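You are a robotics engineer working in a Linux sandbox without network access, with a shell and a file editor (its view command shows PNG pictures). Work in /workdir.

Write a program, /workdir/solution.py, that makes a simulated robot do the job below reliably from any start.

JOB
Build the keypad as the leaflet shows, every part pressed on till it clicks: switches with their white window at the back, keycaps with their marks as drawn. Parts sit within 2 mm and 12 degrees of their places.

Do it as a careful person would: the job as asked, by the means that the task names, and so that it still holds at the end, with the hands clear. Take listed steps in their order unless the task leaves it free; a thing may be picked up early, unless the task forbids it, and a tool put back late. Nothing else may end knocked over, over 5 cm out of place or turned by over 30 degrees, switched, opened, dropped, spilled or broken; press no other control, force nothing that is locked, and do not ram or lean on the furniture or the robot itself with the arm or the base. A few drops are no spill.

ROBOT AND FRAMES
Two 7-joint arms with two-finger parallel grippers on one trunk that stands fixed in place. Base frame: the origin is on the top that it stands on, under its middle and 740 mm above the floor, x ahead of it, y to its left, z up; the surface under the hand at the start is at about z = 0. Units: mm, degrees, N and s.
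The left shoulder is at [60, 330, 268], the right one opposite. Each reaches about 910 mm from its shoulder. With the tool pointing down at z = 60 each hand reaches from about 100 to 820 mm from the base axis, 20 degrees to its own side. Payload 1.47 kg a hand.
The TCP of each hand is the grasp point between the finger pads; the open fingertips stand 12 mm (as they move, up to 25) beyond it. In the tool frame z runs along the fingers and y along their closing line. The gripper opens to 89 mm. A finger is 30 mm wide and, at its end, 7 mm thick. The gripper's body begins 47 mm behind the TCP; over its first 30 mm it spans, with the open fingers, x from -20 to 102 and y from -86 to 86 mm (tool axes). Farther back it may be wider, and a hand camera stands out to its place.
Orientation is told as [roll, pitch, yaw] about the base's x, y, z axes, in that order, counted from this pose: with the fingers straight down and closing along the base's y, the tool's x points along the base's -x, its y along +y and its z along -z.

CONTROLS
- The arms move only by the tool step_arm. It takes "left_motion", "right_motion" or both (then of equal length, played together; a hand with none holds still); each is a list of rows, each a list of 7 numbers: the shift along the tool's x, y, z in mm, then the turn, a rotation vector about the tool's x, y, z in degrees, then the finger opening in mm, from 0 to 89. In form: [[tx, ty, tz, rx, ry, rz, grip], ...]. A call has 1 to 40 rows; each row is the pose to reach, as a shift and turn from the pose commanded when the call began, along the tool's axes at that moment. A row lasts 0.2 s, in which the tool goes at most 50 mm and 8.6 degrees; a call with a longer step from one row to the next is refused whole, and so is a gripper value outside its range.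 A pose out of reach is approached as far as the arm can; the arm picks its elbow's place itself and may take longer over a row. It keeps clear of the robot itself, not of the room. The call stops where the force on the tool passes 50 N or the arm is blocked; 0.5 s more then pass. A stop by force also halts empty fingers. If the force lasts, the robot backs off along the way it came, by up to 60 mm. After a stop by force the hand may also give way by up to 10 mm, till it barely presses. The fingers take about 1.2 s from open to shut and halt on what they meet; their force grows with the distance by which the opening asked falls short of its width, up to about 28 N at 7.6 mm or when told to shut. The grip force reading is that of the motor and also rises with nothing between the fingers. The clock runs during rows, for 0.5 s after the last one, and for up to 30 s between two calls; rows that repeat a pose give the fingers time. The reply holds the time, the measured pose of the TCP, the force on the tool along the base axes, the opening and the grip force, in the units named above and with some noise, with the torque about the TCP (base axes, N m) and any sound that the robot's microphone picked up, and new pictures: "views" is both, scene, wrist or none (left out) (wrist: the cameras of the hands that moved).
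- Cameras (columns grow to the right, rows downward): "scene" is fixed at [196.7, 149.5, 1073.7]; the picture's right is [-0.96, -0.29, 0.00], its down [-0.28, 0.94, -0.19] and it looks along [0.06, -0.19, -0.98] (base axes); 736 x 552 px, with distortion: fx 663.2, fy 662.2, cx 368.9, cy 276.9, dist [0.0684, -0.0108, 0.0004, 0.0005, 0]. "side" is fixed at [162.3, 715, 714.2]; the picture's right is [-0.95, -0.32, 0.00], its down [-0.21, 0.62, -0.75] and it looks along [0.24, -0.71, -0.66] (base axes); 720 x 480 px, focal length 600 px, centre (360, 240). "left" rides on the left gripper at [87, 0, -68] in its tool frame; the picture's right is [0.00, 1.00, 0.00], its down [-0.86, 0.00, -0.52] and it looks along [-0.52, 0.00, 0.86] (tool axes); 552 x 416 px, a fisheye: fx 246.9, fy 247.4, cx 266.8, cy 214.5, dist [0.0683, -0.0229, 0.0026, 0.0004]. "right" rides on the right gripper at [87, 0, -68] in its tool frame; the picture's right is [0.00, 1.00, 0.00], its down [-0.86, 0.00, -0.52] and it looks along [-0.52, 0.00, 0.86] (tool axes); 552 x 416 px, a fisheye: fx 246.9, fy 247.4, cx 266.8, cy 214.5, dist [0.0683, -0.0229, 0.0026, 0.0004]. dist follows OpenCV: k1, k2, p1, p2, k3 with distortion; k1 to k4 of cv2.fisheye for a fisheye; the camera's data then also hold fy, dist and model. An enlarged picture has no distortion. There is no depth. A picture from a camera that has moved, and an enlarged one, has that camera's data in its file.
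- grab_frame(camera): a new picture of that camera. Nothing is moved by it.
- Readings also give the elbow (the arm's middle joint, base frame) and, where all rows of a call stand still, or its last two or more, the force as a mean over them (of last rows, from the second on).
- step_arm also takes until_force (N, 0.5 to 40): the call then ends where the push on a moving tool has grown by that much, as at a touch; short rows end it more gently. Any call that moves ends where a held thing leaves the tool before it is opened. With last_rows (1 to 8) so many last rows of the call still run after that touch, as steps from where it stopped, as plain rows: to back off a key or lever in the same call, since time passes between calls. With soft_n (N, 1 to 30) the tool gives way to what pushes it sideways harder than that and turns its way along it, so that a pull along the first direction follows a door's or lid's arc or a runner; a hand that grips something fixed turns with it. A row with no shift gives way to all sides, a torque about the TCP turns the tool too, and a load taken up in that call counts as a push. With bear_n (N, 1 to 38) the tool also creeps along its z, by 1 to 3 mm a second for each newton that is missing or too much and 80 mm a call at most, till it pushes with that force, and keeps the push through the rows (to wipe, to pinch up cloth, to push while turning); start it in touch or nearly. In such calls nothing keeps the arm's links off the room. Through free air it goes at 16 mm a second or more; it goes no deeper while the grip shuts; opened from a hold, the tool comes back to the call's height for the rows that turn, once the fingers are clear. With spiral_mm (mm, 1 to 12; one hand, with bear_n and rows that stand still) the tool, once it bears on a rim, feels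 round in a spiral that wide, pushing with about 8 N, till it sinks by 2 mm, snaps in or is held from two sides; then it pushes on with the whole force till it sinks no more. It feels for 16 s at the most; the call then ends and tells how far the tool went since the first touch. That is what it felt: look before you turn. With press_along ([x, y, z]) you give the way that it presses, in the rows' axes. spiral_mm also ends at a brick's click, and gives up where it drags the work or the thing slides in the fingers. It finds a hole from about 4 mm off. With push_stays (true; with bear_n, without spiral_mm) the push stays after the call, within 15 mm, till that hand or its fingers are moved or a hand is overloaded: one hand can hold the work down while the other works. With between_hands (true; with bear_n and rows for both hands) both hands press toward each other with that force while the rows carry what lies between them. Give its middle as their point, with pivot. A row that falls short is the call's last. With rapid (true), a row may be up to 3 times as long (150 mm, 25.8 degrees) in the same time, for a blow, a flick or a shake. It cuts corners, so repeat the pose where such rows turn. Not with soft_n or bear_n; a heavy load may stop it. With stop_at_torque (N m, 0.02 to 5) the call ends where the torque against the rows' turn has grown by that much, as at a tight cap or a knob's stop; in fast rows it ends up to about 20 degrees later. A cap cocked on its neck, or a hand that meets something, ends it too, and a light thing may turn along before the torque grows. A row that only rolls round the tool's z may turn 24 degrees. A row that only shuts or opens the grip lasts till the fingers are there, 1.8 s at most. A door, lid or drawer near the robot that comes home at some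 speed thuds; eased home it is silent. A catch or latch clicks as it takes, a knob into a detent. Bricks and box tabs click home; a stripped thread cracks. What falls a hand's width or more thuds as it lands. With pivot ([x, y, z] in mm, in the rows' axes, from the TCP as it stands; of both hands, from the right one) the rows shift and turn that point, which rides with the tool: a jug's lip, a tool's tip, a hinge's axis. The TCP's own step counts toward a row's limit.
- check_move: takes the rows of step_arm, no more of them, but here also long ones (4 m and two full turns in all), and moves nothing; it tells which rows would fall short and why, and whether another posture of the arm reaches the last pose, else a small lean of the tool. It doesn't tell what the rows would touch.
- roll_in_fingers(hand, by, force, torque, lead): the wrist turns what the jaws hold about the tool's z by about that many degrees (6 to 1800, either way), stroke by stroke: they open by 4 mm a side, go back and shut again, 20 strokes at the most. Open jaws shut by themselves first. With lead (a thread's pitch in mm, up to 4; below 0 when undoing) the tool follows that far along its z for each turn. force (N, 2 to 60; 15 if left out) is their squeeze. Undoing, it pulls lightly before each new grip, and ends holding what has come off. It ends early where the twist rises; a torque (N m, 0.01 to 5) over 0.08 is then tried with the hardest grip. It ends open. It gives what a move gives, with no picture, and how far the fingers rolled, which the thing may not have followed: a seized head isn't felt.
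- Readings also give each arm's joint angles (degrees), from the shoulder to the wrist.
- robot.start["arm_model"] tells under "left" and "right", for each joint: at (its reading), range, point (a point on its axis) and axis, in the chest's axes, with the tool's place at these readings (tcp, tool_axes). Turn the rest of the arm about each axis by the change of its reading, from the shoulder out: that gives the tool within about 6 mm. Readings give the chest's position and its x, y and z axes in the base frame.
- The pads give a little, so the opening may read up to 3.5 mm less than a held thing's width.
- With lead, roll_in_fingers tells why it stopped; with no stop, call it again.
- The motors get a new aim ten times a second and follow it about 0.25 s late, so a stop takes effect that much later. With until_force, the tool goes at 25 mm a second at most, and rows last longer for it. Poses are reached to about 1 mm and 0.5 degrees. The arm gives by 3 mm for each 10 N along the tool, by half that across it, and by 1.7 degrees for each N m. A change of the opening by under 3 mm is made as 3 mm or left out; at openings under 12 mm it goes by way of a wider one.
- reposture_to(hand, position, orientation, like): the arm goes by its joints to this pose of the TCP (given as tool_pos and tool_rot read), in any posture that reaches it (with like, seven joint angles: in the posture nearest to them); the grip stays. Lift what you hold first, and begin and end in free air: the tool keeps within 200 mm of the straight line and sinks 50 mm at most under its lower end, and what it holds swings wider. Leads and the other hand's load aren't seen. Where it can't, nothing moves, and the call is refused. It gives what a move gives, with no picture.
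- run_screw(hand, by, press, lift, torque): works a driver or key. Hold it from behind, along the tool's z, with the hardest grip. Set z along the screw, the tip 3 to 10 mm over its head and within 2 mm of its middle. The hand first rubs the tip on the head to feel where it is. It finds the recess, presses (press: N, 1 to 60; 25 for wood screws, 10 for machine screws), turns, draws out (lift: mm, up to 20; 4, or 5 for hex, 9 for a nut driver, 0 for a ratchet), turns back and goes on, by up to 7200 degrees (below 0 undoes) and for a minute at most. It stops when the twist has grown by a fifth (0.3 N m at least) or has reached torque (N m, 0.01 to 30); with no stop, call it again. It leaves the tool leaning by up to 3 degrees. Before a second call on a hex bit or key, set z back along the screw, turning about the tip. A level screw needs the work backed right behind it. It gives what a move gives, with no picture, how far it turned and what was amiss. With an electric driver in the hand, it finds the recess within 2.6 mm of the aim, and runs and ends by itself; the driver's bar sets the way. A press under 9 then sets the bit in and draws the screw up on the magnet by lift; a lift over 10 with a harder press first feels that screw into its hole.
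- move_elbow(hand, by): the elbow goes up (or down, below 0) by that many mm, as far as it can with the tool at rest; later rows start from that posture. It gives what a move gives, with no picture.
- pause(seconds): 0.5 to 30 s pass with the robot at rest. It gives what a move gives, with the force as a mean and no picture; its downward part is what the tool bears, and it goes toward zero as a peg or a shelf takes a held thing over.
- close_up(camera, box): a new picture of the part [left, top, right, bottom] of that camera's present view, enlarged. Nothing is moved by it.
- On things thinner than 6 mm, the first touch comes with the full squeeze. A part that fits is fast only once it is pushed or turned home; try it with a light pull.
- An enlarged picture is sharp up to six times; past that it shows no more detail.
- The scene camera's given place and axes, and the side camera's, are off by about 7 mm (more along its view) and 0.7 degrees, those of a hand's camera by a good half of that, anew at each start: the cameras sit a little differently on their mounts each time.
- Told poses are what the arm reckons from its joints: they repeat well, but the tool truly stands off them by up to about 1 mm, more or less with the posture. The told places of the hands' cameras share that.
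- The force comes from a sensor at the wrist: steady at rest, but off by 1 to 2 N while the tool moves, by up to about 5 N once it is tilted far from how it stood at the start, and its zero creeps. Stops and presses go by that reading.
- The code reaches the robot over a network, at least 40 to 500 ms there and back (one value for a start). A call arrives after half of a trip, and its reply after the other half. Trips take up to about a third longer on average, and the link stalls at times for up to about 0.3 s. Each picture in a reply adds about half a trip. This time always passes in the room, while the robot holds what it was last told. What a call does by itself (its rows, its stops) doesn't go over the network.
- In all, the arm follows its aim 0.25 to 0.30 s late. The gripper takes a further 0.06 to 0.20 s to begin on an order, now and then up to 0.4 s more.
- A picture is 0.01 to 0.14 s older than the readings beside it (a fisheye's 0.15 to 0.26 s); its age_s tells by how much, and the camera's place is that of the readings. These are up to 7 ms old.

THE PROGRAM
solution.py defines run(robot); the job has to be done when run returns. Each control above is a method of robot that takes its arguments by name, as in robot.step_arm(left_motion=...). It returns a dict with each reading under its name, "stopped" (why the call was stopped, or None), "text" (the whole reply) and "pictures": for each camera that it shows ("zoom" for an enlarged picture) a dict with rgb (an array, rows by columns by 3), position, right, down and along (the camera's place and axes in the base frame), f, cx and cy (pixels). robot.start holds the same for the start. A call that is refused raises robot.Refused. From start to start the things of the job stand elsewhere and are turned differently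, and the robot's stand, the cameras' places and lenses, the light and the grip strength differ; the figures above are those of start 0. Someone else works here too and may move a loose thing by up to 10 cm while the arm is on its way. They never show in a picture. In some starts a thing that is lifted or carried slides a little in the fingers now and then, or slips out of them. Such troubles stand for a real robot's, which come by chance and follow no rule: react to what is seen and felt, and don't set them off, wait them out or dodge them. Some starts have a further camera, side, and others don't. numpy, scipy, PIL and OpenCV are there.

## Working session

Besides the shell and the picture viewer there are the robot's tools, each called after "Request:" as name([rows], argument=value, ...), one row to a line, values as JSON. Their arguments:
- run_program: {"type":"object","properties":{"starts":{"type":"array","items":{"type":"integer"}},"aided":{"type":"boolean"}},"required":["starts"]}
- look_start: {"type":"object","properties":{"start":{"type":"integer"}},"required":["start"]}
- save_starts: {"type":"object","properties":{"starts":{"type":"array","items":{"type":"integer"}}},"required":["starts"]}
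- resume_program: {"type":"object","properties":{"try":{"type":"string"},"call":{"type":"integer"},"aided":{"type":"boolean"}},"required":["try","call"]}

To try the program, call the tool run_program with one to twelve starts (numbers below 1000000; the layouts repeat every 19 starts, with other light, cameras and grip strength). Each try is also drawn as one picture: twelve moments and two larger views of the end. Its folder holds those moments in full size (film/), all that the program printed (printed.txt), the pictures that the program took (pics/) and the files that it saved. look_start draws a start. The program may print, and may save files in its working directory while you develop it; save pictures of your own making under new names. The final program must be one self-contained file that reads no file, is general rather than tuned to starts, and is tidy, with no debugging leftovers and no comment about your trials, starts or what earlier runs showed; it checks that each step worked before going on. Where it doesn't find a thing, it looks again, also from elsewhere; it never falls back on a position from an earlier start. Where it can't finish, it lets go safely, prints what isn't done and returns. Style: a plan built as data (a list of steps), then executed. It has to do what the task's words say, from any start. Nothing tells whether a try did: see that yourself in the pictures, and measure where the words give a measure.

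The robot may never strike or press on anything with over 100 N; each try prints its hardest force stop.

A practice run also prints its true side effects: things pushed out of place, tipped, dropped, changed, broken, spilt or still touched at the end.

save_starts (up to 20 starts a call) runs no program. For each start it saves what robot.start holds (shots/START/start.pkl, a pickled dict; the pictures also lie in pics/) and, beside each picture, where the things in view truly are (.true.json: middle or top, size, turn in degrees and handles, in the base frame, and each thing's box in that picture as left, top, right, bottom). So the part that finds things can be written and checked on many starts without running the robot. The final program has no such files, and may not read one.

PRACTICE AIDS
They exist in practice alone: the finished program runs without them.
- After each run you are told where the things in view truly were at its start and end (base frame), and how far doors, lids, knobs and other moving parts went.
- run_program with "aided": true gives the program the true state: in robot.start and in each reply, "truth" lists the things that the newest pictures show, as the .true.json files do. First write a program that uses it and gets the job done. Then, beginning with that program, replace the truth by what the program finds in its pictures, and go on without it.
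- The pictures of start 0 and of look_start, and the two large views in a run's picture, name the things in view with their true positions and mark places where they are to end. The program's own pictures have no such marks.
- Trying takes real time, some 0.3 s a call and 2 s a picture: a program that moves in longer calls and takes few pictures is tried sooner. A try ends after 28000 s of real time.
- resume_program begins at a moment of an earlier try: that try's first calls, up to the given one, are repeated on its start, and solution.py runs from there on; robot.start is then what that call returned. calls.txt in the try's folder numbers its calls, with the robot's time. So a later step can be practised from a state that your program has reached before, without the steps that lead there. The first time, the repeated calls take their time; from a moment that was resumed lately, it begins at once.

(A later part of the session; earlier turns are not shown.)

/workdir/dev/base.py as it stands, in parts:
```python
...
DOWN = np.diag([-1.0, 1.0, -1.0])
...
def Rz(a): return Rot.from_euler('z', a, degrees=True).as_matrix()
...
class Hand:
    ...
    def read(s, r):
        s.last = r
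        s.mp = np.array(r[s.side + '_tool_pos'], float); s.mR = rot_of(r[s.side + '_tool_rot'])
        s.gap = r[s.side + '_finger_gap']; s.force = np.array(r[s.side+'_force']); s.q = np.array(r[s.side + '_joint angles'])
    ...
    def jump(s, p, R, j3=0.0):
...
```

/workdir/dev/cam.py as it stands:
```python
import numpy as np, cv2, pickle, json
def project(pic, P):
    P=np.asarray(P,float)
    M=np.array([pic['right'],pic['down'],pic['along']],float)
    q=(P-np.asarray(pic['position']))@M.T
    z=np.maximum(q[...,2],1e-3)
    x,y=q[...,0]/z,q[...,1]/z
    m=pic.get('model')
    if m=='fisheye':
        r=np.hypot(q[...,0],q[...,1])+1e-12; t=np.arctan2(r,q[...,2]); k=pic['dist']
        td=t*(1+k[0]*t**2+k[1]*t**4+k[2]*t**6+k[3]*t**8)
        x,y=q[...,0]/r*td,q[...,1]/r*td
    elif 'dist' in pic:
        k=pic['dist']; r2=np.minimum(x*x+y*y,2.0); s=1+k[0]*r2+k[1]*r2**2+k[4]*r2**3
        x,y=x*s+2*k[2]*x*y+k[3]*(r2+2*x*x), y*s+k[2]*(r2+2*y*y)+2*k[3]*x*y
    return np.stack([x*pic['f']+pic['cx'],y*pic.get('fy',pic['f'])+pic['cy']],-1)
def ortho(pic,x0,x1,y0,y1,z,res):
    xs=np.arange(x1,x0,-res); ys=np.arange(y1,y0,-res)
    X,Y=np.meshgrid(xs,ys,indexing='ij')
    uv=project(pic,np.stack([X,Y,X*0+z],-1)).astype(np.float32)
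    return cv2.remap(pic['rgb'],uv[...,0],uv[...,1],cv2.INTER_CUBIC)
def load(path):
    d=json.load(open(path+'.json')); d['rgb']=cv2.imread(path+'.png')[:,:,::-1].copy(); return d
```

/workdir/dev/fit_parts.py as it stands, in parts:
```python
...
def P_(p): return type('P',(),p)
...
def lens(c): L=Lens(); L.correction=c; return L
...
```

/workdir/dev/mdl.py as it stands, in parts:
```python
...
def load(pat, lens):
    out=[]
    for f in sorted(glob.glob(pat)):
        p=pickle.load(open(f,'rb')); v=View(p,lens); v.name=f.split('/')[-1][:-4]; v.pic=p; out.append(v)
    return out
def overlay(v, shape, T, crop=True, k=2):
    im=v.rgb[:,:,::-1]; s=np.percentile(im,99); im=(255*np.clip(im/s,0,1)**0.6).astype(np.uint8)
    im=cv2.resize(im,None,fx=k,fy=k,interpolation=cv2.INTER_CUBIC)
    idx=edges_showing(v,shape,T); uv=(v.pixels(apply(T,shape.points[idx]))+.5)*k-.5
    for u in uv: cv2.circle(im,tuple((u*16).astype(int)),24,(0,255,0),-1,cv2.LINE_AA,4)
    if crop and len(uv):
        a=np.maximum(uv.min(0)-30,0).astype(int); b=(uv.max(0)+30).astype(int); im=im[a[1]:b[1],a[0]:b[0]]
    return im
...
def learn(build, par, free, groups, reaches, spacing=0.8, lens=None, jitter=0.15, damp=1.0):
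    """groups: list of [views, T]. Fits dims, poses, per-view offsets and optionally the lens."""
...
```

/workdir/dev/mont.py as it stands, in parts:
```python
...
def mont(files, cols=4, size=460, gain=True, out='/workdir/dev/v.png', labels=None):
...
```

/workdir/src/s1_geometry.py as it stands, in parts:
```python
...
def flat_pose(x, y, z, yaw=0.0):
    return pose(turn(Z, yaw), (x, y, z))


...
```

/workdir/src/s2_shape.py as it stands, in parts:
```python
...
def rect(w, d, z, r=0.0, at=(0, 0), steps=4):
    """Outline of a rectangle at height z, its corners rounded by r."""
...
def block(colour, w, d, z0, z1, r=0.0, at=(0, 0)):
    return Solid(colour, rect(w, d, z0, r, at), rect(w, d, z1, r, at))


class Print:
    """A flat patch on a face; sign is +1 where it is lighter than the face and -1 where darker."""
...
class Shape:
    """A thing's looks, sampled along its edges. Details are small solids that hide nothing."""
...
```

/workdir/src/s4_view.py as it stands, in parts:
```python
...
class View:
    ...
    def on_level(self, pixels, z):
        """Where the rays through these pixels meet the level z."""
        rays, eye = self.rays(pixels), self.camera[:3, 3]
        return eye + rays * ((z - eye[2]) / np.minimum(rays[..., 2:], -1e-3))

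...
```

```bash
cd /workdir/runs/010_start36; sed -E "s/, 'hardest press[^]]*//; /\['hardest press/d" printed.txt | cut -c1-230 | head -150; grep -n -m2 -B3 'hardest press' printed.txt | cut -c1-250; head -12 calls.txt | cut -c1-260
```

```text
   >> ['the right upper arm leant on something, up to 841 N']
   >> ['the right upper arm leant on something, up to 889 N']
   >> ['the right upper arm leant on something, up to 908 N']
   >> ['the right upper arm leant on something, up to 885 N']
   >> ['the right upper arm leant on something, up to 865 N']
   >> ['the right upper arm leant on something, up to 835 N']
case [359.36 -41.98  29.65] -89.74142898199878 0.29541785220938666 0.767432741445477
===== switch
   >> ['the right upper arm leant on something, up to 804 N']
   >> ['the right upper arm leant on something, up to 772 N']
   >> ['the right upper arm leant on something, up to 797 N']
   >> ['the right upper arm leant on something, up to 730 N']
   >> ['the right upper arm leant on something, up to 713 N']
   >> ['the right upper arm leant on something, up to 687 N']
part [274.69  76.07  16.85] -98.69239008660215 8.524306162486388 0.556559197356385
===== switch
   >> ['the right upper arm leant on something, up to 654 N']
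   >> ['the right upper arm leant on something, up to 645 N']
   >> ['the right upper arm leant on something, up to 623 N']
   >> ['the right upper arm leant on something, up to 601 N']
   >> ['the right upper arm leant on something, up to 597 N']
   >> ['the right upper arm leant on something, up to 581 N']
part [353.89 163.23  18.19] 0.27701152028685544 0.04214151221415092 0.7999359812359191
   >> ['the right upper arm leant on something, up to 551 N']
   >> ['the right upper arm leant on something, up to 551 N']
   >> ['the right upper arm leant on something, up to 530 N']
   fine [ 0.09 -0.47 -0.12 -0.04 -0.    0.02]
   >> ['the right upper arm leant on something, up to 512 N']
   fine [-0.01 -0.47 -0.02 -0.04 -0.    0.02]
   >> ['the right upper arm leant on something, up to 502 N']
   fine [-0.11  0.33 -0.32 -0.04 -0.    0.02]
   >> ['the right upper arm leant on something, up to 493 N']
   fine [-0.21  0.22 -0.22 -0.04 -0.    0.02]
   >> ['the right upper arm leant on something, up to 484 N']
   >> ['the right upper arm leant on something, up to 470 N']
   fine [-0.11 -0.37  0.58 -0.04 -0.    0.02]
   >> ['the right upper arm leant on something, up to 462 N']
   fine [-0.71  0.52 -0.82 -0.04 -0.    0.02]
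   >> ['the right upper arm leant on something, up to 453 N']
   fine [ 0.89 -0.07  0.28 -0.04 -0.    0.02]
   >> ['the right upper arm leant on something, up to 445 N']
   fine [-0.11 -0.17 -0.02  0.56  0.1   0.02]
   >> ['the right upper arm leant on something, up to 437 N']
gap 14.1 28.0 [0.7 2.2 0.9]
   >> ['the right upper arm leant on something, up to 426 N']
in hand [ 0.05 -0.35 -0.14  0.19  0.23 -0.02] 0.7458609611414464 14.1
   >> ['the right upper arm leant on something, up to 417 N']
   >> ['the right upper arm leant on something, up to 404 N']
case moved [-0.05  0.13  0.09 -0.01  0.02 -0.02] 0.7774827681609006
   >> ['the right upper arm leant on something, up to 389 N']
   fine [-0.3   0.35 -0.74  0.05  0.12  0.22]
   >> ['the right upper arm leant on something, up to 380 N']
   fine [-0.21  0.25  0.36 -0.04  0.12 -0.18]
   >> ['the right upper arm leant on something, up to 373 N']
   fine [-0.3  -0.85 -0.34 -0.04  0.12 -0.28]
   >> ['the right upper arm leant on something, up to 367 N']
   fine [ 0.79  0.76 -0.13 -0.05  0.02  0.32]
   >> ['the right upper arm leant on something, up to 360 N']
  at [-0.57  0.67  7.56] F [-0.1 -0.1  0.1] 14.1
   >> ['the right upper arm leant on something, up to 353 N']
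  at [-0.58  0.48  6.76] F [ 0.  -0.1  0. ] 14.1
   >> ['the right upper arm leant on something, up to 347 N']
  at [-0.78  0.58  5.86] F [ 0.1 -0.2  0. ] 14.1
   >> ['the right upper arm leant on something, up to 341 N']
  at [-0.68  0.67  5.46] F [ 0.1 -0.1  1.3] 14.1
   >> ['the right upper arm leant on something, up to 335 N']
  at [-0.58  0.67  5.46] F [-0.4  0.2  2.9] 14.1
   >> ['the right upper arm leant on something, up to 329 N']
  at [-0.49  0.72  5.53] F [-1.1  0.4  5.2] 14.1
   >> ['the right upper arm leant on something, up to 323 N']
  at [-0.44  0.82  5.44] F [-2.   1.2  7.3] 14.1
   >> ['the right upper arm leant on something, up to 317 N']
  at [-0.34  0.92  5.44] F [-2.7  1.9  9.4] 14.1
   >> ['the right upper arm leant on something, up to 312 N']
  at [-0.28  0.91  5.45] F [-3.4  2.8 11.6] 14.1
   >> ['the right upper arm leant on something, up to 306 N']
  at [0.12 1.01 5.64] F [-4.   3.4 13.6] 14.1
   >> ['the right upper arm leant on something, up to 301 N']
  at [0.12 1.06 5.64] F [-3.2  3.5 15. ] 14.1
   >> ['the right upper arm leant on something, up to 296 N']
  at [0.32 1.16 5.54] F [-3.9  4.  16.8] 14.1
   >> ['the right upper arm leant on something, up to 291 N']
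  at [0.42 1.26 5.54] F [-4.7  5.3 19.2] 14.1
   >> ['the right upper arm leant on something, up to 285 N']
  at [0.62 1.35 5.44] F [-5.6  6.1 21.5] 14.1
   >> ['the right upper arm leant on something, up to 280 N']
  at [0.42 1.35 5.34] F [-6.2  6.9 23.7] 14.1
   >> ['the right upper arm leant on something, up to 275 N']
  at [0.72 1.65 5.34] F [-6.8  7.4 25.5] 14.1
   >> ['the right upper arm leant on something, up to 270 N']
  at [0.87 1.7  5.33] F [-6.2  6.1 26.3] 14.1
   >> ['the right upper arm leant on something, up to 267 N']
  at [1.22 1.8  5.01] F [-7.   6.8 28.3] 14.1
   >> ['the right upper arm leant on something, up to 262 N']
  at [1.51 1.9  4.51] F [-7.4  7.1 29.6] 14.3
   >> ['the right upper arm leant on something, up to 257 N']
  at [1.87 2.09 4.32] F [-8.1  8.1 31.9] 14.3
   >> ['the right upper arm leant on something, up to 258 N']
eased [-2.7  2.3 15.5] [1.96 2.2  4.3 ]
   >> ['the right upper arm leant on something, up to 256 N']
   >> ['the right upper arm leant on something, up to 250 N']
   >> ['the right upper arm leant on something, up to 244 N']
   >> ['the right upper arm leant on something, up to 245 N']
   >> ['the right upper arm leant on something, up to 252 N']
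   >> ['the right upper arm leant on something, up to 237 N']
   >> ['the right upper arm leant on something, up to 231 N']
   >> ['the right upper arm leant on something, up to 231 N']
seated [ 0.08  1.95  2.01 18.38  1.69 -1.56] 0.6082036035108742
===== controller
   >> ['the right upper arm leant on something, up to 215 N']
   >> ['the right upper arm leant on something, up to 217 N']
   >> ['the right upper arm leant on something, up to 212 N']
   >> ['the right upper arm leant on something, up to 205 N']
   >> ['the right upper arm leant on something, up to 214 N']
   >> ['the right upper arm leant on something, up to 209 N']
part [388.71 266.52  16.13] 45.658553981837244 0.40698669905328805 0.8183984407072266
   >> ['the right upper arm leant on something, up to 194 N']
   >> ['the right upper arm leant on something, up to 210 N']
   >> ['the right upper arm leant on something, up to 187 N']
   fine [ 0.54 -0.66  0.4  -0.03 -0.29  0.34]
   >> ['the right upper arm leant on something, up to 181 N']
   fine [-0.46 -0.25 -0.11  0.27  0.1  -0.16]
   >> ['the right upper arm leant on something, up to 178 N']
   fine [ 0.1   0.6  -0.11 -0.33 -0.1  -0.16]
   >> ['the right upper arm leant on something, up to 175 N']
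   fine [ 0.47 -0.31 -0.4   0.07  0.11  0.04]
   >> ['the right upper arm leant on something, up to 173 N']
   >> ['the right upper arm leant on something, up to 169 N']
   fine [-0.25  0.11  0.49  0.07  0.11  0.14]
   >> ['the right upper arm leant on something, up to 169 N']
   fine [ 0.76 -0.17 -1.   -0.13 -0.29  0.04]
   >> ['the right upper arm leant on something, up to 166 N']
   fine [-0.18  0.04  0.89  0.17  0.   -0.16]
   >> ['the right upper arm leant on something, up to 163 N']
   fine [-0.17  0.03 -0.41  0.07  0.   -0.16]
   >> ['the right upper arm leant on something, up to 161 N']
gap 18.0 28.2 [-0.1 -0.2 -0.3]
   >> ['the right upper arm leant on something, up to 159 N']
in hand [-0.3  -0.23  0.27 -0.44 -0.09 -0.62] 0.4164691027093635 18.0
   >> ['the right upper arm leant on something, up to 160 N']
   >> ['the right upper arm leant on something, up to 156 N']
case moved [ 0.35  0.34 -0.15 -0.02  0.01 -0.05] 0.6980669467302326
   >> ['the right upper arm leant on something, up to 148 N']
   fine [-0.11  0.29  0.38  0.05 -0.02  0.04]
   >> ['the right upper arm leant on something, up to 145 N']
   fine [-0.02  0.27 -0.52  0.05 -0.02  0.04]
   >> ['the right upper arm leant on something, up to 143 N']
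   fine [ 0.   -1.02 -0.3   0.15 -0.12  0.04]
   >> ['the right upper arm leant on something, up to 142 N']
   fine [-0.1  -1.12 -0.09 -0.25  0.28 -0.06]
1:   >> ['the right upper arm leant on something, up to 841 N', 'hardest press of base, trunk or arm so far: 840 N', 'stops so far: 1', 'stopped (right hand): the arm was blocked (upper arm on something outside); the commanded pose is now the measure
2:   >> ['the right upper arm leant on something, up to 889 N', 'hardest press of base, trunk or arm so far: 889 N', 'stops so far: 1']
1 5.5 s reposture_to
2 6.5 s step_arm
3 9.7 s reposture_to
4 11.1 s step_arm
5 11.2 s close_up
6 13.0 s step_arm
7 13.2 s close_up
8 15.0 s step_arm
9 15.2 s close_up
10 17.3 s step_arm
11 18.4 s step_arm
12 20.6 s reposture_to
```

```bash
cd /workdir/runs/010_start36; sed -E "s/'the right upper arm leant[^']*',? ?//; s/,? ?'hardest press[^']*'//; s/,? ?'stops so far[^']*'//; />> \[\]/d" printed.txt | grep -v fine | cut -c1-200 | sed -n '/= controller/,$p' | awk '/^  at/{printf "%s |", $0; n++; if(n%3==0) print ""; next} {print}' | tr -s ' '; sed -n 1p printed.txt | cut -c200-; grep -i stopped printed.txt | sed -n 2p | cut -c100-
```

```text
===== controller
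part [388.71 266.52 16.13] 45.658553981837244 0.40698669905328805 0.8183984407072266
gap 18.0 28.2 [-0.1 -0.2 -0.3]
in hand [-0.3 -0.23 0.27 -0.44 -0.09 -0.62] 0.4164691027093635 18.0
case moved [ 0.35 0.34 -0.15 -0.02 0.01 -0.05] 0.6980669467302326
 at [ 0.01 -0.9 6.89] F [-0.7 0.6 1.5] 18.0 | at [ 0.21 -0.9 6.29] F [-1.1 1.1 2.7] 18.0 | at [ 0.45 -1.06 5.99] F [-0.2 1.1 3.6] 18.0 |
 at [ 0.55 -1. 5.59] F [-0.4 1.9 4.7] 18.0 | at [ 0.55 -0.96 5.59] F [-1.1 2.7 6.5] 18.0 | at [ 0.55 -1. 5.59] F [-1.6 3.5 8.5] 18.0 |
 at [ 0.65 -1. 5.59] F [-2.7 4.6 10.7] 18.0 | at [ 0.65 -0.9 5.49] F [-3.1 5.3 12.4] 18.0 | at [ 0.69 -0.9 5.49] F [-3.8 6.3 14.4] 18.0 |
 at [ 0.69 -0.8 5.49] F [-4.7 7.3 16.4] 18.0 | at [ 0.69 -0.8 5.49] F [-5.2 8.4 18.4] 18.0 | at [ 0.69 -0.7 5.49] F [-6.1 9.3 20.3] 18.0 |
 at [ 0.79 -0.6 5.49] F [-6.9 10.1 22.2] 18.0 | at [ 0.73 -0.5 5.49] F [-7.6 11.2 24.1] 18.0 | at [ 0.73 -0.4 5.49] F [-8.4 12.1 26.4] 18.0 |
 at [ 0.83 -0.3 5.49] F [-9. 12.9 28.2] 18.0 | at [ 0.83 -0.2 5.39] F [-9.7 14. 30.1] 18.0 | at [ 0.93 -0.1 5.39] F [-10.4 14.8 32. ] 18.0 |
eased [-4.8 7.6 16.6] [ 0.93 -0.1 5.39]
seated [-0.27 0.08 1.59 -6.32 6.59 -0.95] 0.487711634147592
===== white cap
part [ 262.23 -135.8 8.07] 94.85569224349268 0.7010125195508651 0.7765330286713402
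gap 17.6 27.9 [ 0. -0.3 0.9]
in hand [ 0.15 -0.75 -0.02 2.15 -0.18 -0.93] 0.5934517283001193 17.6
case moved [ 1.03 1.46 0.19 -0.02 0.04 0.36] 0.6895812078526995
 at [0.5 0.23 6.37] F [-0.4 0.5 2.1] 17.2 | at [0.5 0.33 6.37] F [-1.1 1.4 4.2] 17.2 | at [0.55 0.33 6.28] F [-1.7 2. 6.7] 17.2 |
 at [0.7 0.38 6.26] F [-0.8 2.4 7.6] 17.2 | at [0.8 0.48 6.26] F [-1.5 3. 10. ] 17.2 | at [0.86 0.53 6.28] F [-2. 3.6 12.1] 17.2 |
 at [0.95 0.52 5.98] F [-2.7 4.1 14.2] 17.2 | at [1.06 0.62 5.88] F [-3.5 5. 16.5] 17.2 | at [1.21 0.67 5.89] F [-4.1 5.9 18.6] 17.2 |
 at [1.36 0.82 5.88] F [-3.1 5.9 19.8] 17.2 | at [1.41 0.92 5.86] F [-4.2 5. 21.5] 17.2 | at [1.71 1.22 6.06] F [-4.7 5.8 23.3] 17.2 |
 at [1.76 1.42 6.07] F [-5.4 6.5 25.5] 17.2 | at [1.87 1.57 6.08] F [-5.9 7.1 27.6] 17.2 | at [1.97 1.72 6.07] F [-5.1 7.3 29.1] 17.2 |
 at [2.07 1.71 5.77] F [-5.6 7.8 31.1] 17.6 |eased [-0.7 2.5 14.6] [2.11 1.81 5.83]
 >> [, 'stopped (right hand): the arm was blocked (upper arm on something outside); the commanded pose is now the measured one']
seated [ 1.08 -0.48 -1.33 0.7 -1.08 5.12] 0.28314034065668586
===== knob
part [ 476.91 -159.36 8.3 ] -77.84598231651321 0.30381956246654146 0.7660553057720455
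gap 19.6 27.7 [ 0.1 -0.1 0.1]
in hand [-0.01 0.4 -0.09 -1.85 0.41 0.29] 0.6552696985873375 19.6
case moved [ 0.23 0.22 -0.04 -0.01 -0. -0.04] 0.7379252226818906
 at [ 0.62 -0.25 10.53] F [-0.6 -0.1 0.5] 19.6 | at [ 0.37 -0.3 10.32] F [-1.8 -1.6 1.9] 19.6 |
 at [ 0.56 -0.5 8.32] F [-1.8 -2.2 0.8] 19.6 | at [ 0.66 -0.46 7.42] F [-2.7 -2.2 1. ] 19.6 | at [ 0.66 -0.46 6.62] F [-2.9 -2.1 1.2] 19.6 |
 at [ 0.56 -0.26 5.72] F [-2.7 -2. 1.3] 19.6 | at [ 0.86 -0.27 4.22] F [-3. -1.9 1.7] 19.6 | at [ 0.56 -0.37 3.62] F [-2.9 -2.1 1.1] 19.6 |
 at [ 0.55 -0.47 2.92] F [-2.8 -2.2 1.1] 19.6 | at [ 0.6 -0.67 1.62] F [-2.8 -1.9 1.3] 19.6 | at [ 0.7 -0.58 1.12] F [-2.8 -1.8 2.5] 19.6 |
 at [ 0.4 -0.27 1.02] F [-3.5 -1. 4.5] 19.6 | at [ 0.5 -0.17 0.82] F [-3.9 -0.1 6.7] 19.6 | at [ 0.6 -0.08 0.62] F [-4.6 0.8 8.7] 19.6 |
 >> ['heard: snap']
 at [ 0.94 -0.73 0.02] F [-4.4 0.5 8.8] 19.6 | at [ 1.04 -0.63 -0.08] F [-5.1 1.5 11.1] 19.6 | at [ 1.09 -0.53 -0.18] F [-4.9 1.6 10.8] 19.6 |
 at [ 1.09 -0.38 -0.18] F [-6. 2.8 13.3] 19.6 | at [ 1.19 -0.38 -0.18] F [-6.8 3.7 15.7] 19.6 | at [ 1.19 -0.38 -0.28] F [-7.2 4.7 17.6] 19.6 |
 at [ 1.29 0.01 -0.88] F [-7.3 5.4 19.1] 19.6 | at [ 1.79 -0.25 -2.58] F [-6.9 4.5 18.2] 19.6 |eased [-3.1 -1.2 7.9] [ 1.89 -0.19 -2.58]
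seated [ 1.34 1.74 -0.58 0.23 0.47 6.93] 0.6802954421811406
g outside); the commanded pose is now the measured one']
so far: 907 N', 'stops so far: 2', 'stopped (right hand): the arm was blocked (upper arm on something outside); the commanded pose is now the measured one']
```

View /workdir/runs/010_start36/film.png

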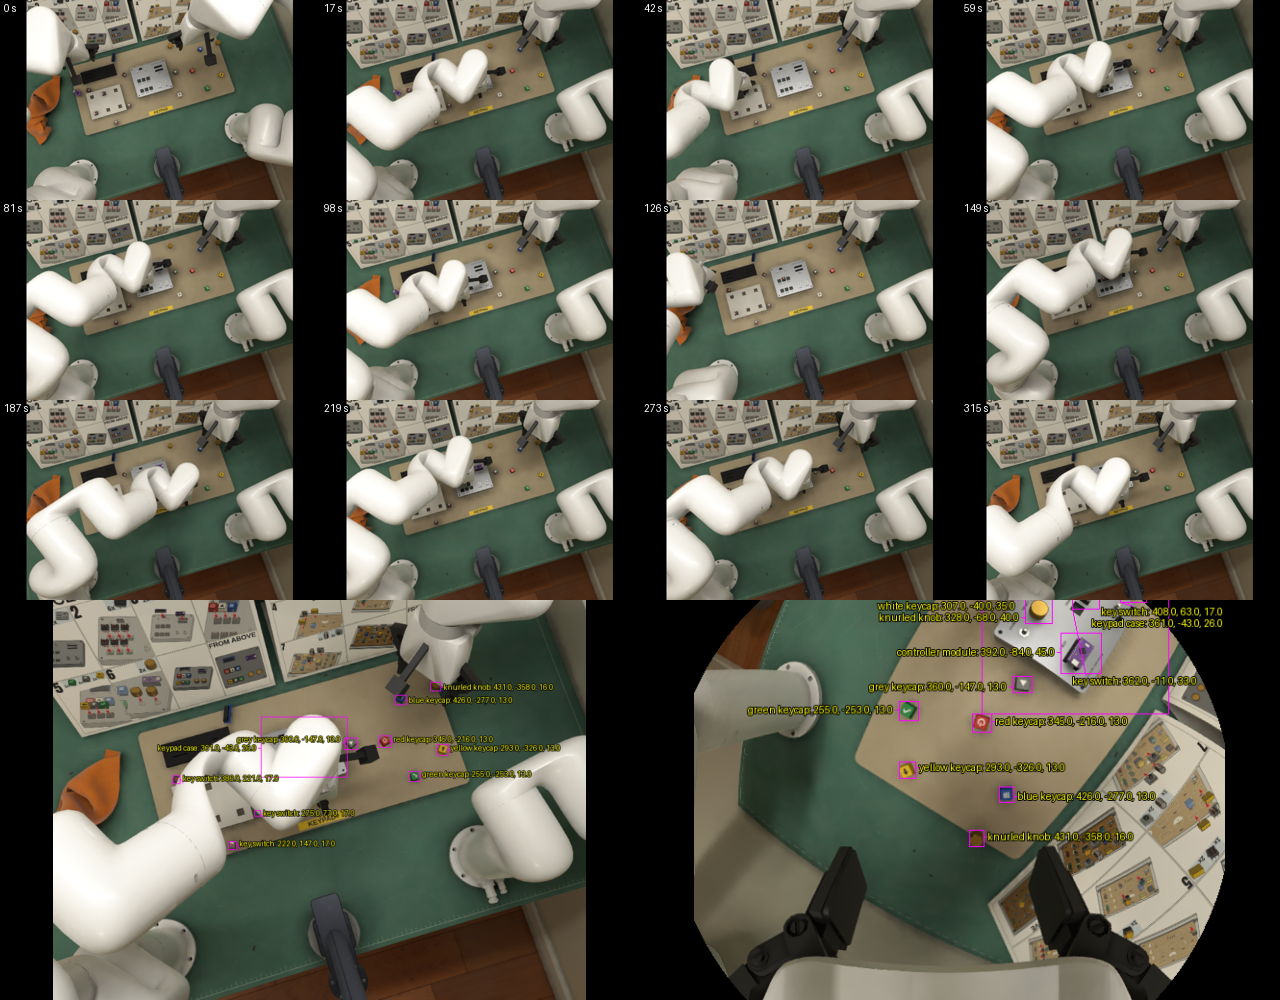

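```bash
cd /workdir
cp dev/base.py solution.py; cat >> solution.py <<'E'
def run(robot):
    L = Hand(robot, 'left'); np.set_printoptions(precision=2)
    P = np.array([330, 60, 120.]); R = Rz(30) @ DOWN
    L.jump(P, R); log = []
    def path(pts, hold=0, **kw):
        rows = [[*map(float, R.T @ (p - L.p)), 0, 0, 0, 89] for p in pts]
        r = robot.step_arm(left_motion=rows + [rows[-1]] * hold, **kw); L.read(r); L.p = np.array(pts[-1]); return L.mp - L.p
    print('still', np.array([path([P]) for k in range(4)]).T, L.last['left_tool_pos'], L.q)
    for ax in range(3):
        e = np.eye(3)[ax]
        seq = list(np.arange(1, 11) * .2) + list(2 - np.arange(1, 11) * .2)
        print('ramp', ax); print(np.array([path([P + e * s]) for s in seq]).T)
    for name, d in (('+z', [0, 0, 8]), ('+x', [8, 0, 0]), ('-x', [-8, 0, 0]), ('+y', [0, 8, 0]), ('-y', [0, -8, 0]), ('-z', [0, 0, -8])):
        d = np.array(d, float)
        print('from', name, [path([P + d, P + d, P + d, P], h) for h in (0, 0, 3, 10)], 'slow', [path([P + d, P + d] + [P + d * s for s in np.linspace(1, 0, 12)], 1) for k in range(2)])
    for amp in (2, 1):
      for d in ([1, 0, 0], [0, 1, 0], [1, 1, 1]):
        d = np.array(d, float) * amp
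        print('dither', d, [path([P + d * s for s in np.repeat([1, -.8, .6, -.45, .3, -.2, .1, 0], 2)], 1) for k in range(3)])
    r = robot.grab_frame(camera='left'); print({k: v for k, v in r['pictures']['left'].items() if k != 'rgb'})
E
```

```text
(no output)
```

Request:
run_program(starts=[36], aided=true)

```text
start 36: the program ran to its end; ended at 230 s after 120 calls; force stops 0; side effects: none; picture: runs/011_start36/film.png
truly, at the start (base frame, mm): keypad case middle [358.0, -40.0, 26.0], turned -90.0 degrees; key switch middle [282.0, 214.0, 19.0], turned 0.0 degrees; key switch middle [221.0, 148.0, 17.0], turned -112.0 degrees; key switch middle [273.0, 78.0, 17.0], turned -95.0 degrees; key switch middle [385.0, 222.0, 17.0], turned 152.0 degrees; key switch middle [352.0, 165.0, 19.0], turned 0.0 degrees; key switch middle [407.0, 64.0, 17.0], turned 128.0 degrees; red keycap middle [343.0, -215.0, 13.0], turned -165.0 degrees; white keycap middle [260.0, -134.0, 13.0], turned 95.0 degrees; blue keycap middle [425.0, -276.0, 13.0], turned -47.0 degrees; yellow keycap middle [292.0, -326.0, 13.0], turned 143.0 degrees; grey keycap middle [359.0, -146.0, 13.0], turned 26.0 degrees; green keycap middle [253.0, -252.0, 13.0], turned -1.0 degrees; knurled knob middle [474.0, -157.0, 16.0], turned -9.0 degrees; knurled knob middle [430.0, -357.0, 16.0], turned 19.0 degrees; controller module middle [387.0, 268.0, 14.0], turned 46.0 degrees
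truly, at the end (base frame, mm): keypad case middle [358.0, -40.0, 26.0], turned -90.0 degrees; key switch middle [282.0, 214.0, 19.0], turned 0.0 degrees; key switch middle [221.0, 148.0, 17.0], turned -112.0 degrees; key switch middle [273.0, 78.0, 17.0], turned -95.0 degrees; key switch middle [385.0, 222.0, 17.0], turned 152.0 degrees; key switch middle [352.0, 165.0, 19.0], turned 0.0 degrees; key switch middle [407.0, 64.0, 17.0], turned 128.0 degrees; red keycap middle [343.0, -215.0, 13.0], turned -165.0 degrees; white keycap middle [260.0, -134.0, 13.0], turned 95.0 degrees; blue keycap middle [425.0, -276.0, 13.0], turned -47.0 degrees; yellow keycap middle [292.0, -326.0, 13.0], turned 143.0 degrees; grey keycap middle [359.0, -146.0, 13.0], turned 26.0 degrees; green keycap middle [253.0, -252.0, 13.0], turned -1.0 degrees; knurled knob middle [474.0, -157.0, 16.0], turned -9.0 degrees; knurled knob middle [430.0, -357.0, 16.0], turned 19.0 degrees; controller module middle [387.0, 268.0, 14.0], turned 46.0 degrees
  0.  -0.1 -0.1 -0.1 -0.6 -0.6 -0.5 -0.6 -0.6  0.3  0.3  0.3]
 [ 0.  -0.2 -0.4  0.4  0.2  0.   0.2  0.   0.7  0.4  0.6  0.8 -0.2  0.1  0.3  0.5  0.7 -0.2  0.   0.2]
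 [-0.2 -0.3 -0.2 -0.4 -0.4 -0.4 -0.6 -0.6 -0.4 -0.4 -0.4 -0.4 -0.4 -0.4 -0.4 -0.4 -0.4 -0.7 -0.6 -0.6]]
ramp 2
[[ 0.3  0.2  0.2  0.2  0.2  0.3  0.3  0.2  0.2  0.3  0.2  0.2  0.2  0.3  0.2  0.2  0.1  0.2  0.2  0.2]
 [ 0.3  0.3  0.3  0.3  0.3  0.   0.   0.   0.   0.   0.   0.   0.   0.   0.   0.   0.2  0.1  0.1  0.1]
 [ 0.4  0.1 -0.1 -0.3 -0.5  0.4  0.1 -0.1 -0.3 -0.5 -0.3 -0.1  0.1  0.3  0.5  0.7 -0.4 -0.1  0.1  0.3]]
from +z [array([-0.3, -0.1,  0.1]), array([-0.2,  0. , -0.1]), array([ 0.1, -0.1,  0. ]), array([-0.2,  0.2,  0. ])] slow [array([-0.1,  0.2,  0.3]), array([0. , 0. , 0.3])]
from +x [array([0. , 0.1, 0.1]), array([0.3, 0. , 0. ]), array([ 0.3,  0.5, -0.1]), array([-0.4,  0.3, -0.2])] slow [array([ 0.3, -0.1,  0.1]), array([ 0.2,  0.4, -0.3])]
from -x [array([ 0.4,  0.1, -0.5]), array([ 0.2,  0.2, -0.6]), array([ 0.2,  0.5, -0.6]), array([ 0.1, -0.1, -0.2])] slow [array([-0.2,  0.5, -0.5]), array([-0.5, -0.1,  0.2])]
from +y [array([0. , 0. , 0.1]), array([-0.1,  0. , -0.1]), array([-0.2,  0. , -0.1]), array([ 0.2,  0.1, -0.2])] slow [array([-0.4, -0.1, -0.4]), array([-0.2,  0.2, -0.3])]
from -y [array([-0.1,  0.2, -0.3]), array([ 0.2, -0.1,  0. ]), array([-0.4,  0. , -0.2]), array([-0.5, -0.2, -0.3])] slow [array([-0.4, -0.1, -0.1]), array([ 0.5, -0.1, -0.2])]
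from -z [array([-0.1,  0.2,  0.2]), array([ 0. ,  0.2, -0.1]), array([0. , 0.1, 0. ]), array([-0.3,  0.4, -0.2])] slow [array([0.5, 0.2, 0. ]), array([-0.1, -0.1,  0. ])]
dither [2. 0. 0.] [array([ 0.2, -0.1, -0.3]), array([-0.2,  0.2, -0.5]), array([ 0.5,  0.2, -0.1])]
dither [0. 2. 0.] [array([-0.3,  0.4, -0.5]), array([0.2, 0.4, 0.1]), array([ 0.1,  0.5, -0.3])]
dither [2. 2. 2.] [array([-0.2,  0.1, -0.2]), array([-0.4,  0.1, -0.5]), array([0.3, 0. , 0.5])]
dither [1. 0. 0.] [array([0.1, 0.1, 0.2]), array([0. , 0.2, 0.1]), array([0.1, 0.2, 0.1])]
dither [0. 1. 0.] [array([0. , 0.1, 0. ]), array([ 0.1,  0.1, -0.1]), array([ 0.1,  0.1, -0.2])]
dither [1. 1. 1.] [array([-0.2,  0.2,  0.4]), array([-0.2,  0.2,  0.1]), array([-0.2,  0.1, -0.1])]
{'position': array([256.6,  15.7, 186.8]), 'right': array([-0.5 ,  0.87, -0.  ]), 'down': array([0.74, 0.43, 0.52]), 'along': array([ 0.45,  0.26, -0.86]), 'f': 246.9, 'cx': 266.8, 'cy': 214.5, 'fy': 247.4, 'dist': array([ 0.07, -0.02,  0.  ,  0.  ]), 'model': 'fisheye', 'age_s': 0.196}
```

```bash
cd /workdir
python - <<'E'
import pickle,numpy as np
np.set_printoptions(suppress=True,precision=0,linewidth=200)
for s in range(19):
    d=pickle.load(open(f'shots/{s}/start.pkl','rb')); p=d.get('pictures',d)
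    print(s,'scene',np.array(p['scene']['position']),'side',np.array(p['side']['position']) if 'side' in p else None,'L',np.array(d['left_tool_pos']),'R',np.array(d['right_tool_pos']),np.array(d['right_elbow']),np.array(d['right_tool_rot']), round(p['left']['f']))
print({k:v for k,v in d['arm_model']['left'].items() if k not in('at','range')}, d['arm_model'].keys())
E
```

```text
0 scene [ 197.  150. 1074.] side [162. 715. 714.] L [434. 159. 287.] R [ 346. -184.  354.] [  19. -450.  537.] [ 0. -0.  0.] 247
1 scene [-123.   22. 1047.] side [ 55. 786. 681.] L [362. 149. 317.] R [ 376. -111.  298.] [  45. -381.  561.] [0. 0. 0.] 247
2 scene [ -76.   14. 1040.] side [ 73. 812. 650.] L [362. 147. 321.] R [ 352. -172.  328.] [  24. -443.  541.] [0. 0. 0.] 247
3 scene [-129.   54. 1011.] side [274. 647. 845.] L [358. 160. 350.] R [ 368. -135.  347.] [  39. -404.  556.] [0. 0. 0.] 247
4 scene [ 128.   -6. 1101.] side [204. 862. 342.] L [425. 184. 259.] R [ 354. -167.  357.] [  31. -438.  544.] [0. 0. 0.] 247
5 scene [ 346. 1011.  448.] side [  77.  375. 1106.] L [498. 374. 276.] R [388. -50. 312.] [  61. -325.  566.] [0. 0. 0.] 247
6 scene [ -49.   51. 1049.] side [244. 785. 674.] L [417. 201. 272.] R [ 430. -170.  281.] [  88. -425.  549.] [-0.  0.  0.] 247
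7 scene [ -93.   -4. 1010.] side [309. 669. 778.] L [376. 109. 308.] R [ 402. -230.  333.] [  63. -483.  524.] [0. 0. 0.] 247
8 scene [-90.  -3. 784.] side [330. 660. 793.] L [436. 155. 277.] R [ 345. -185.  360.] [  20. -451.  537.] [-0.  0.  0.] 247
9 scene [172. 836. 632.] side [  96.   85. 1105.] L [369. 131. 315.] R [ 372. -123.  341.] [  46. -397.  558.] [0. 0. 0.] 247
10 scene [280. 755. 661.] side [-126. -387.  919.] L [368. 132. 338.] R [ 428. -176.  279.] [  87. -432.  546.] [0. 0. 0.] 247
11 scene [ -92.   15. 1054.] side [201. 606. 812.] L [387.  60. 324.] R [ 357. -294.  351.] [  30. -536.  480.] [0. 0. 0.] 247
12 scene [350. 820. 647.] side [-148. 1571.  679.] L [387. 254. 343.] R [ 432. -166.  280.] [  89. -420.  550.] [-0.  0.  0.] 247
13 scene [ -91.   18. 1045.] side [ 62. 800. 560.] L [366. 138. 311.] R [ 391. -247.  290.] [  51. -504.  509.] [-0. -0.  0.] 247
14 scene [  17.   72. 1072.] side [147. 750. 748.] L [363. 148. 312.] R [ 440. -143.  282.] [  94. -390.  558.] [ 0.  0. -0.] 247
15 scene [214. 711. 674.] side [  53.  -44. 1085.] L [462.  20. 355.] R [ 466. -391.  284.] [  61. -257.  557.] [0. 0. 0.] 247
16 scene [  35. -235. 1020.] side [ 80. 853. 360.] L [366. 137. 327.] R [ 405. -224.  305.] [  65. -481.  524.] [0. 0. 0.] 247
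17 scene [ -85.  -22. 1024.] side [308. 854. 413.] L [432. 166. 252.] R [ 419. -197.  271.] [  80. -454.  538.] [-0.  0. -0.] 247
18 scene [ 59. 889. 715.] side [ 192.   65. 1123.] L [388. 375. 320.] R [462. -28. 326.] [ 123. -288.  556.] [0. 0. 0.] 247
{'point': [[60.0, 330.0, 0.0], [60.0, 330.0, 0.0], [-64.4, 241.2, 250.0], [-19.4, 250.0, 275.5], [316.4, 350.0, 298.7], [316.4, 350.0, 298.7], [388.3, 374.7, 201.8]], 'axis': [[0.0, 0.0, -1.0], [-0.5812, 0.8138, 0.0], [0.4246, 0.3032, -0.8531], [-0.2921, 0.9377, 0.188], [-0.9346, -0.3216, 0.1519], [-0.3254, 0.9456, -0.0002], [-0.0004, 0.0001, 1.0]], 'slides': [False, False, False, False, False, False, False], 'tcp': [388.4, 374.7, 52.0], 'tool_axes': [[-1.0, -0.0014, -0.0004], [-0.0014, 1.0, -0.0001], [0.0004, -0.0001, -1.0]]} dict_keys(['left', 'right'])
```

```bash
cd /workdir/dev; cat > fp5.py <<'E'
from fit_parts import *
import cam
C=pickle.load(open('corr.pkl','rb')); R7='../runs/007_start36/'
def hold(p):
    p=P_(p); return Shape([block('w',p.W,p.D,-p.H,0)],[Print('k',rect(p.hs,p.hs,0,at=(a*p.px,b*p.py)),-1) for a in (-1,1) for b in (-1,0,1)],spacing=2)
hp=dict(W=110,D=140,H=10,hs=15,px=35,py=50)
def foam(p):
    p=P_(p); return Shape([block('k',p.W,p.D,-p.H,0)],spacing=2)
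fp=dict(W=50,D=150,H=8)
V=load(R7+'hold_*.pkl',lens(C['L36'])); G=[[V,flat_pose(318,164,18)]]; sh=learn(hold,hp,list(hp),G,(4,4,3,3,2,2,1.5,1,.7,.5,.3,.3),2); ims=[overlay(v,sh,G[0][1]) for v in V]
V=load(R7+'foam_*.pkl',lens(C['L36'])); v=V[1]; print(v.on_level(np.array([[32,157],[346,158],[328,246],[48,246]])*552/400,16))
P=v.on_level(np.array([[32,157],[346,158],[328,246],[48,246]])*552/400,16)
G=[[V,flat_pose(*P.mean(0))]]; fp['D']=np.ptp(P[:,1]); fp['W']=np.ptp(P[:,0]); sh=learn(foam,fp,list(fp),G,(3,3,2,2,1.5,1,.7,.5,.3,.3),2); ims+=[overlay(v,sh,G[0][1]) for v in V]
# leaflet plane by photo-consistency
for s in (0,6,13,17):
    d=pickle.load(open(f'../shots/{s}/start.pkl','rb')); p=d.get('pictures',d); best=[]
    def warp(pic,x0,a,n=100):
        u,y=np.meshgrid(np.linspace(10,150,n),np.linspace(-150,150,2*n),indexing='ij'); P=np.stack([x0+u*np.cos(np.radians(a)),y,u*np.sin(np.radians(a))],-1)
        uv=cam.project(pic,P).astype(np.float32); g=cv2.remap(pic['rgb'],uv[...,0],uv[...,1],cv2.INTER_LINEAR).mean(2); g=cv2.GaussianBlur(g,(0,0),2)-cv2.GaussianBlur(g,(0,0),8); return g/np.linalg.norm(g)
    for x0 in range(450,580,5):
        for a in range(20,85,3):
            l,r,c=(warp(p[k],x0,a) for k in ('left','right','scene')); best.append(((l*r).sum()+(l*c).sum()+(r*c).sum(),x0,a))
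    print(s,sorted(best)[-2:])
d=pickle.load(open(f'../shots/12/start.pkl','rb')); p=d.get('pictures',d); ims+=[p['side']['rgb'][:,:,::-1]]
d=pickle.load(open(f'../shots/17/start.pkl','rb')); p=d.get('pictures',d); ims+=[p['side']['rgb'][:,:,::-1]]
mont(ims[:1]+ims[3:4]+ims[-2:],2,700,False)
E
python fp5.py
```

```text
{'W': 112.1, 'D': 144.02, 'H': 0.01, 'hs': 14.27, 'px': 35.0, 'py': 49.97}
 pose [318.64 163.    17.85] 0.24 0.13 support 0.867
[[418.26  93.08  16.  ]
 [417.47 234.91  16.  ]
 [467.03 235.23  16.  ]
 [468.39  91.64  16.  ]]
{'W': 50.8, 'D': 145.99, 'H': 0.04}
 pose [443.12 163.64  12.58] 0.27 5.75 support 0.84
0 [(np.float64(0.6594901971215074), 495, 32), (np.float64(0.6598456715923657), 500, 32)]
6 [(np.float64(0.9255149258853665), 490, 62), (np.float64(0.9325627185287204), 485, 59)]
13 [(np.float64(0.8828432908444286), 525, 56), (np.float64(0.9011424062532778), 520, 53)]
17 [(np.float64(1.6297057642100028), 535, 59), (np.float64(1.636796861647281), 540, 62)]
```

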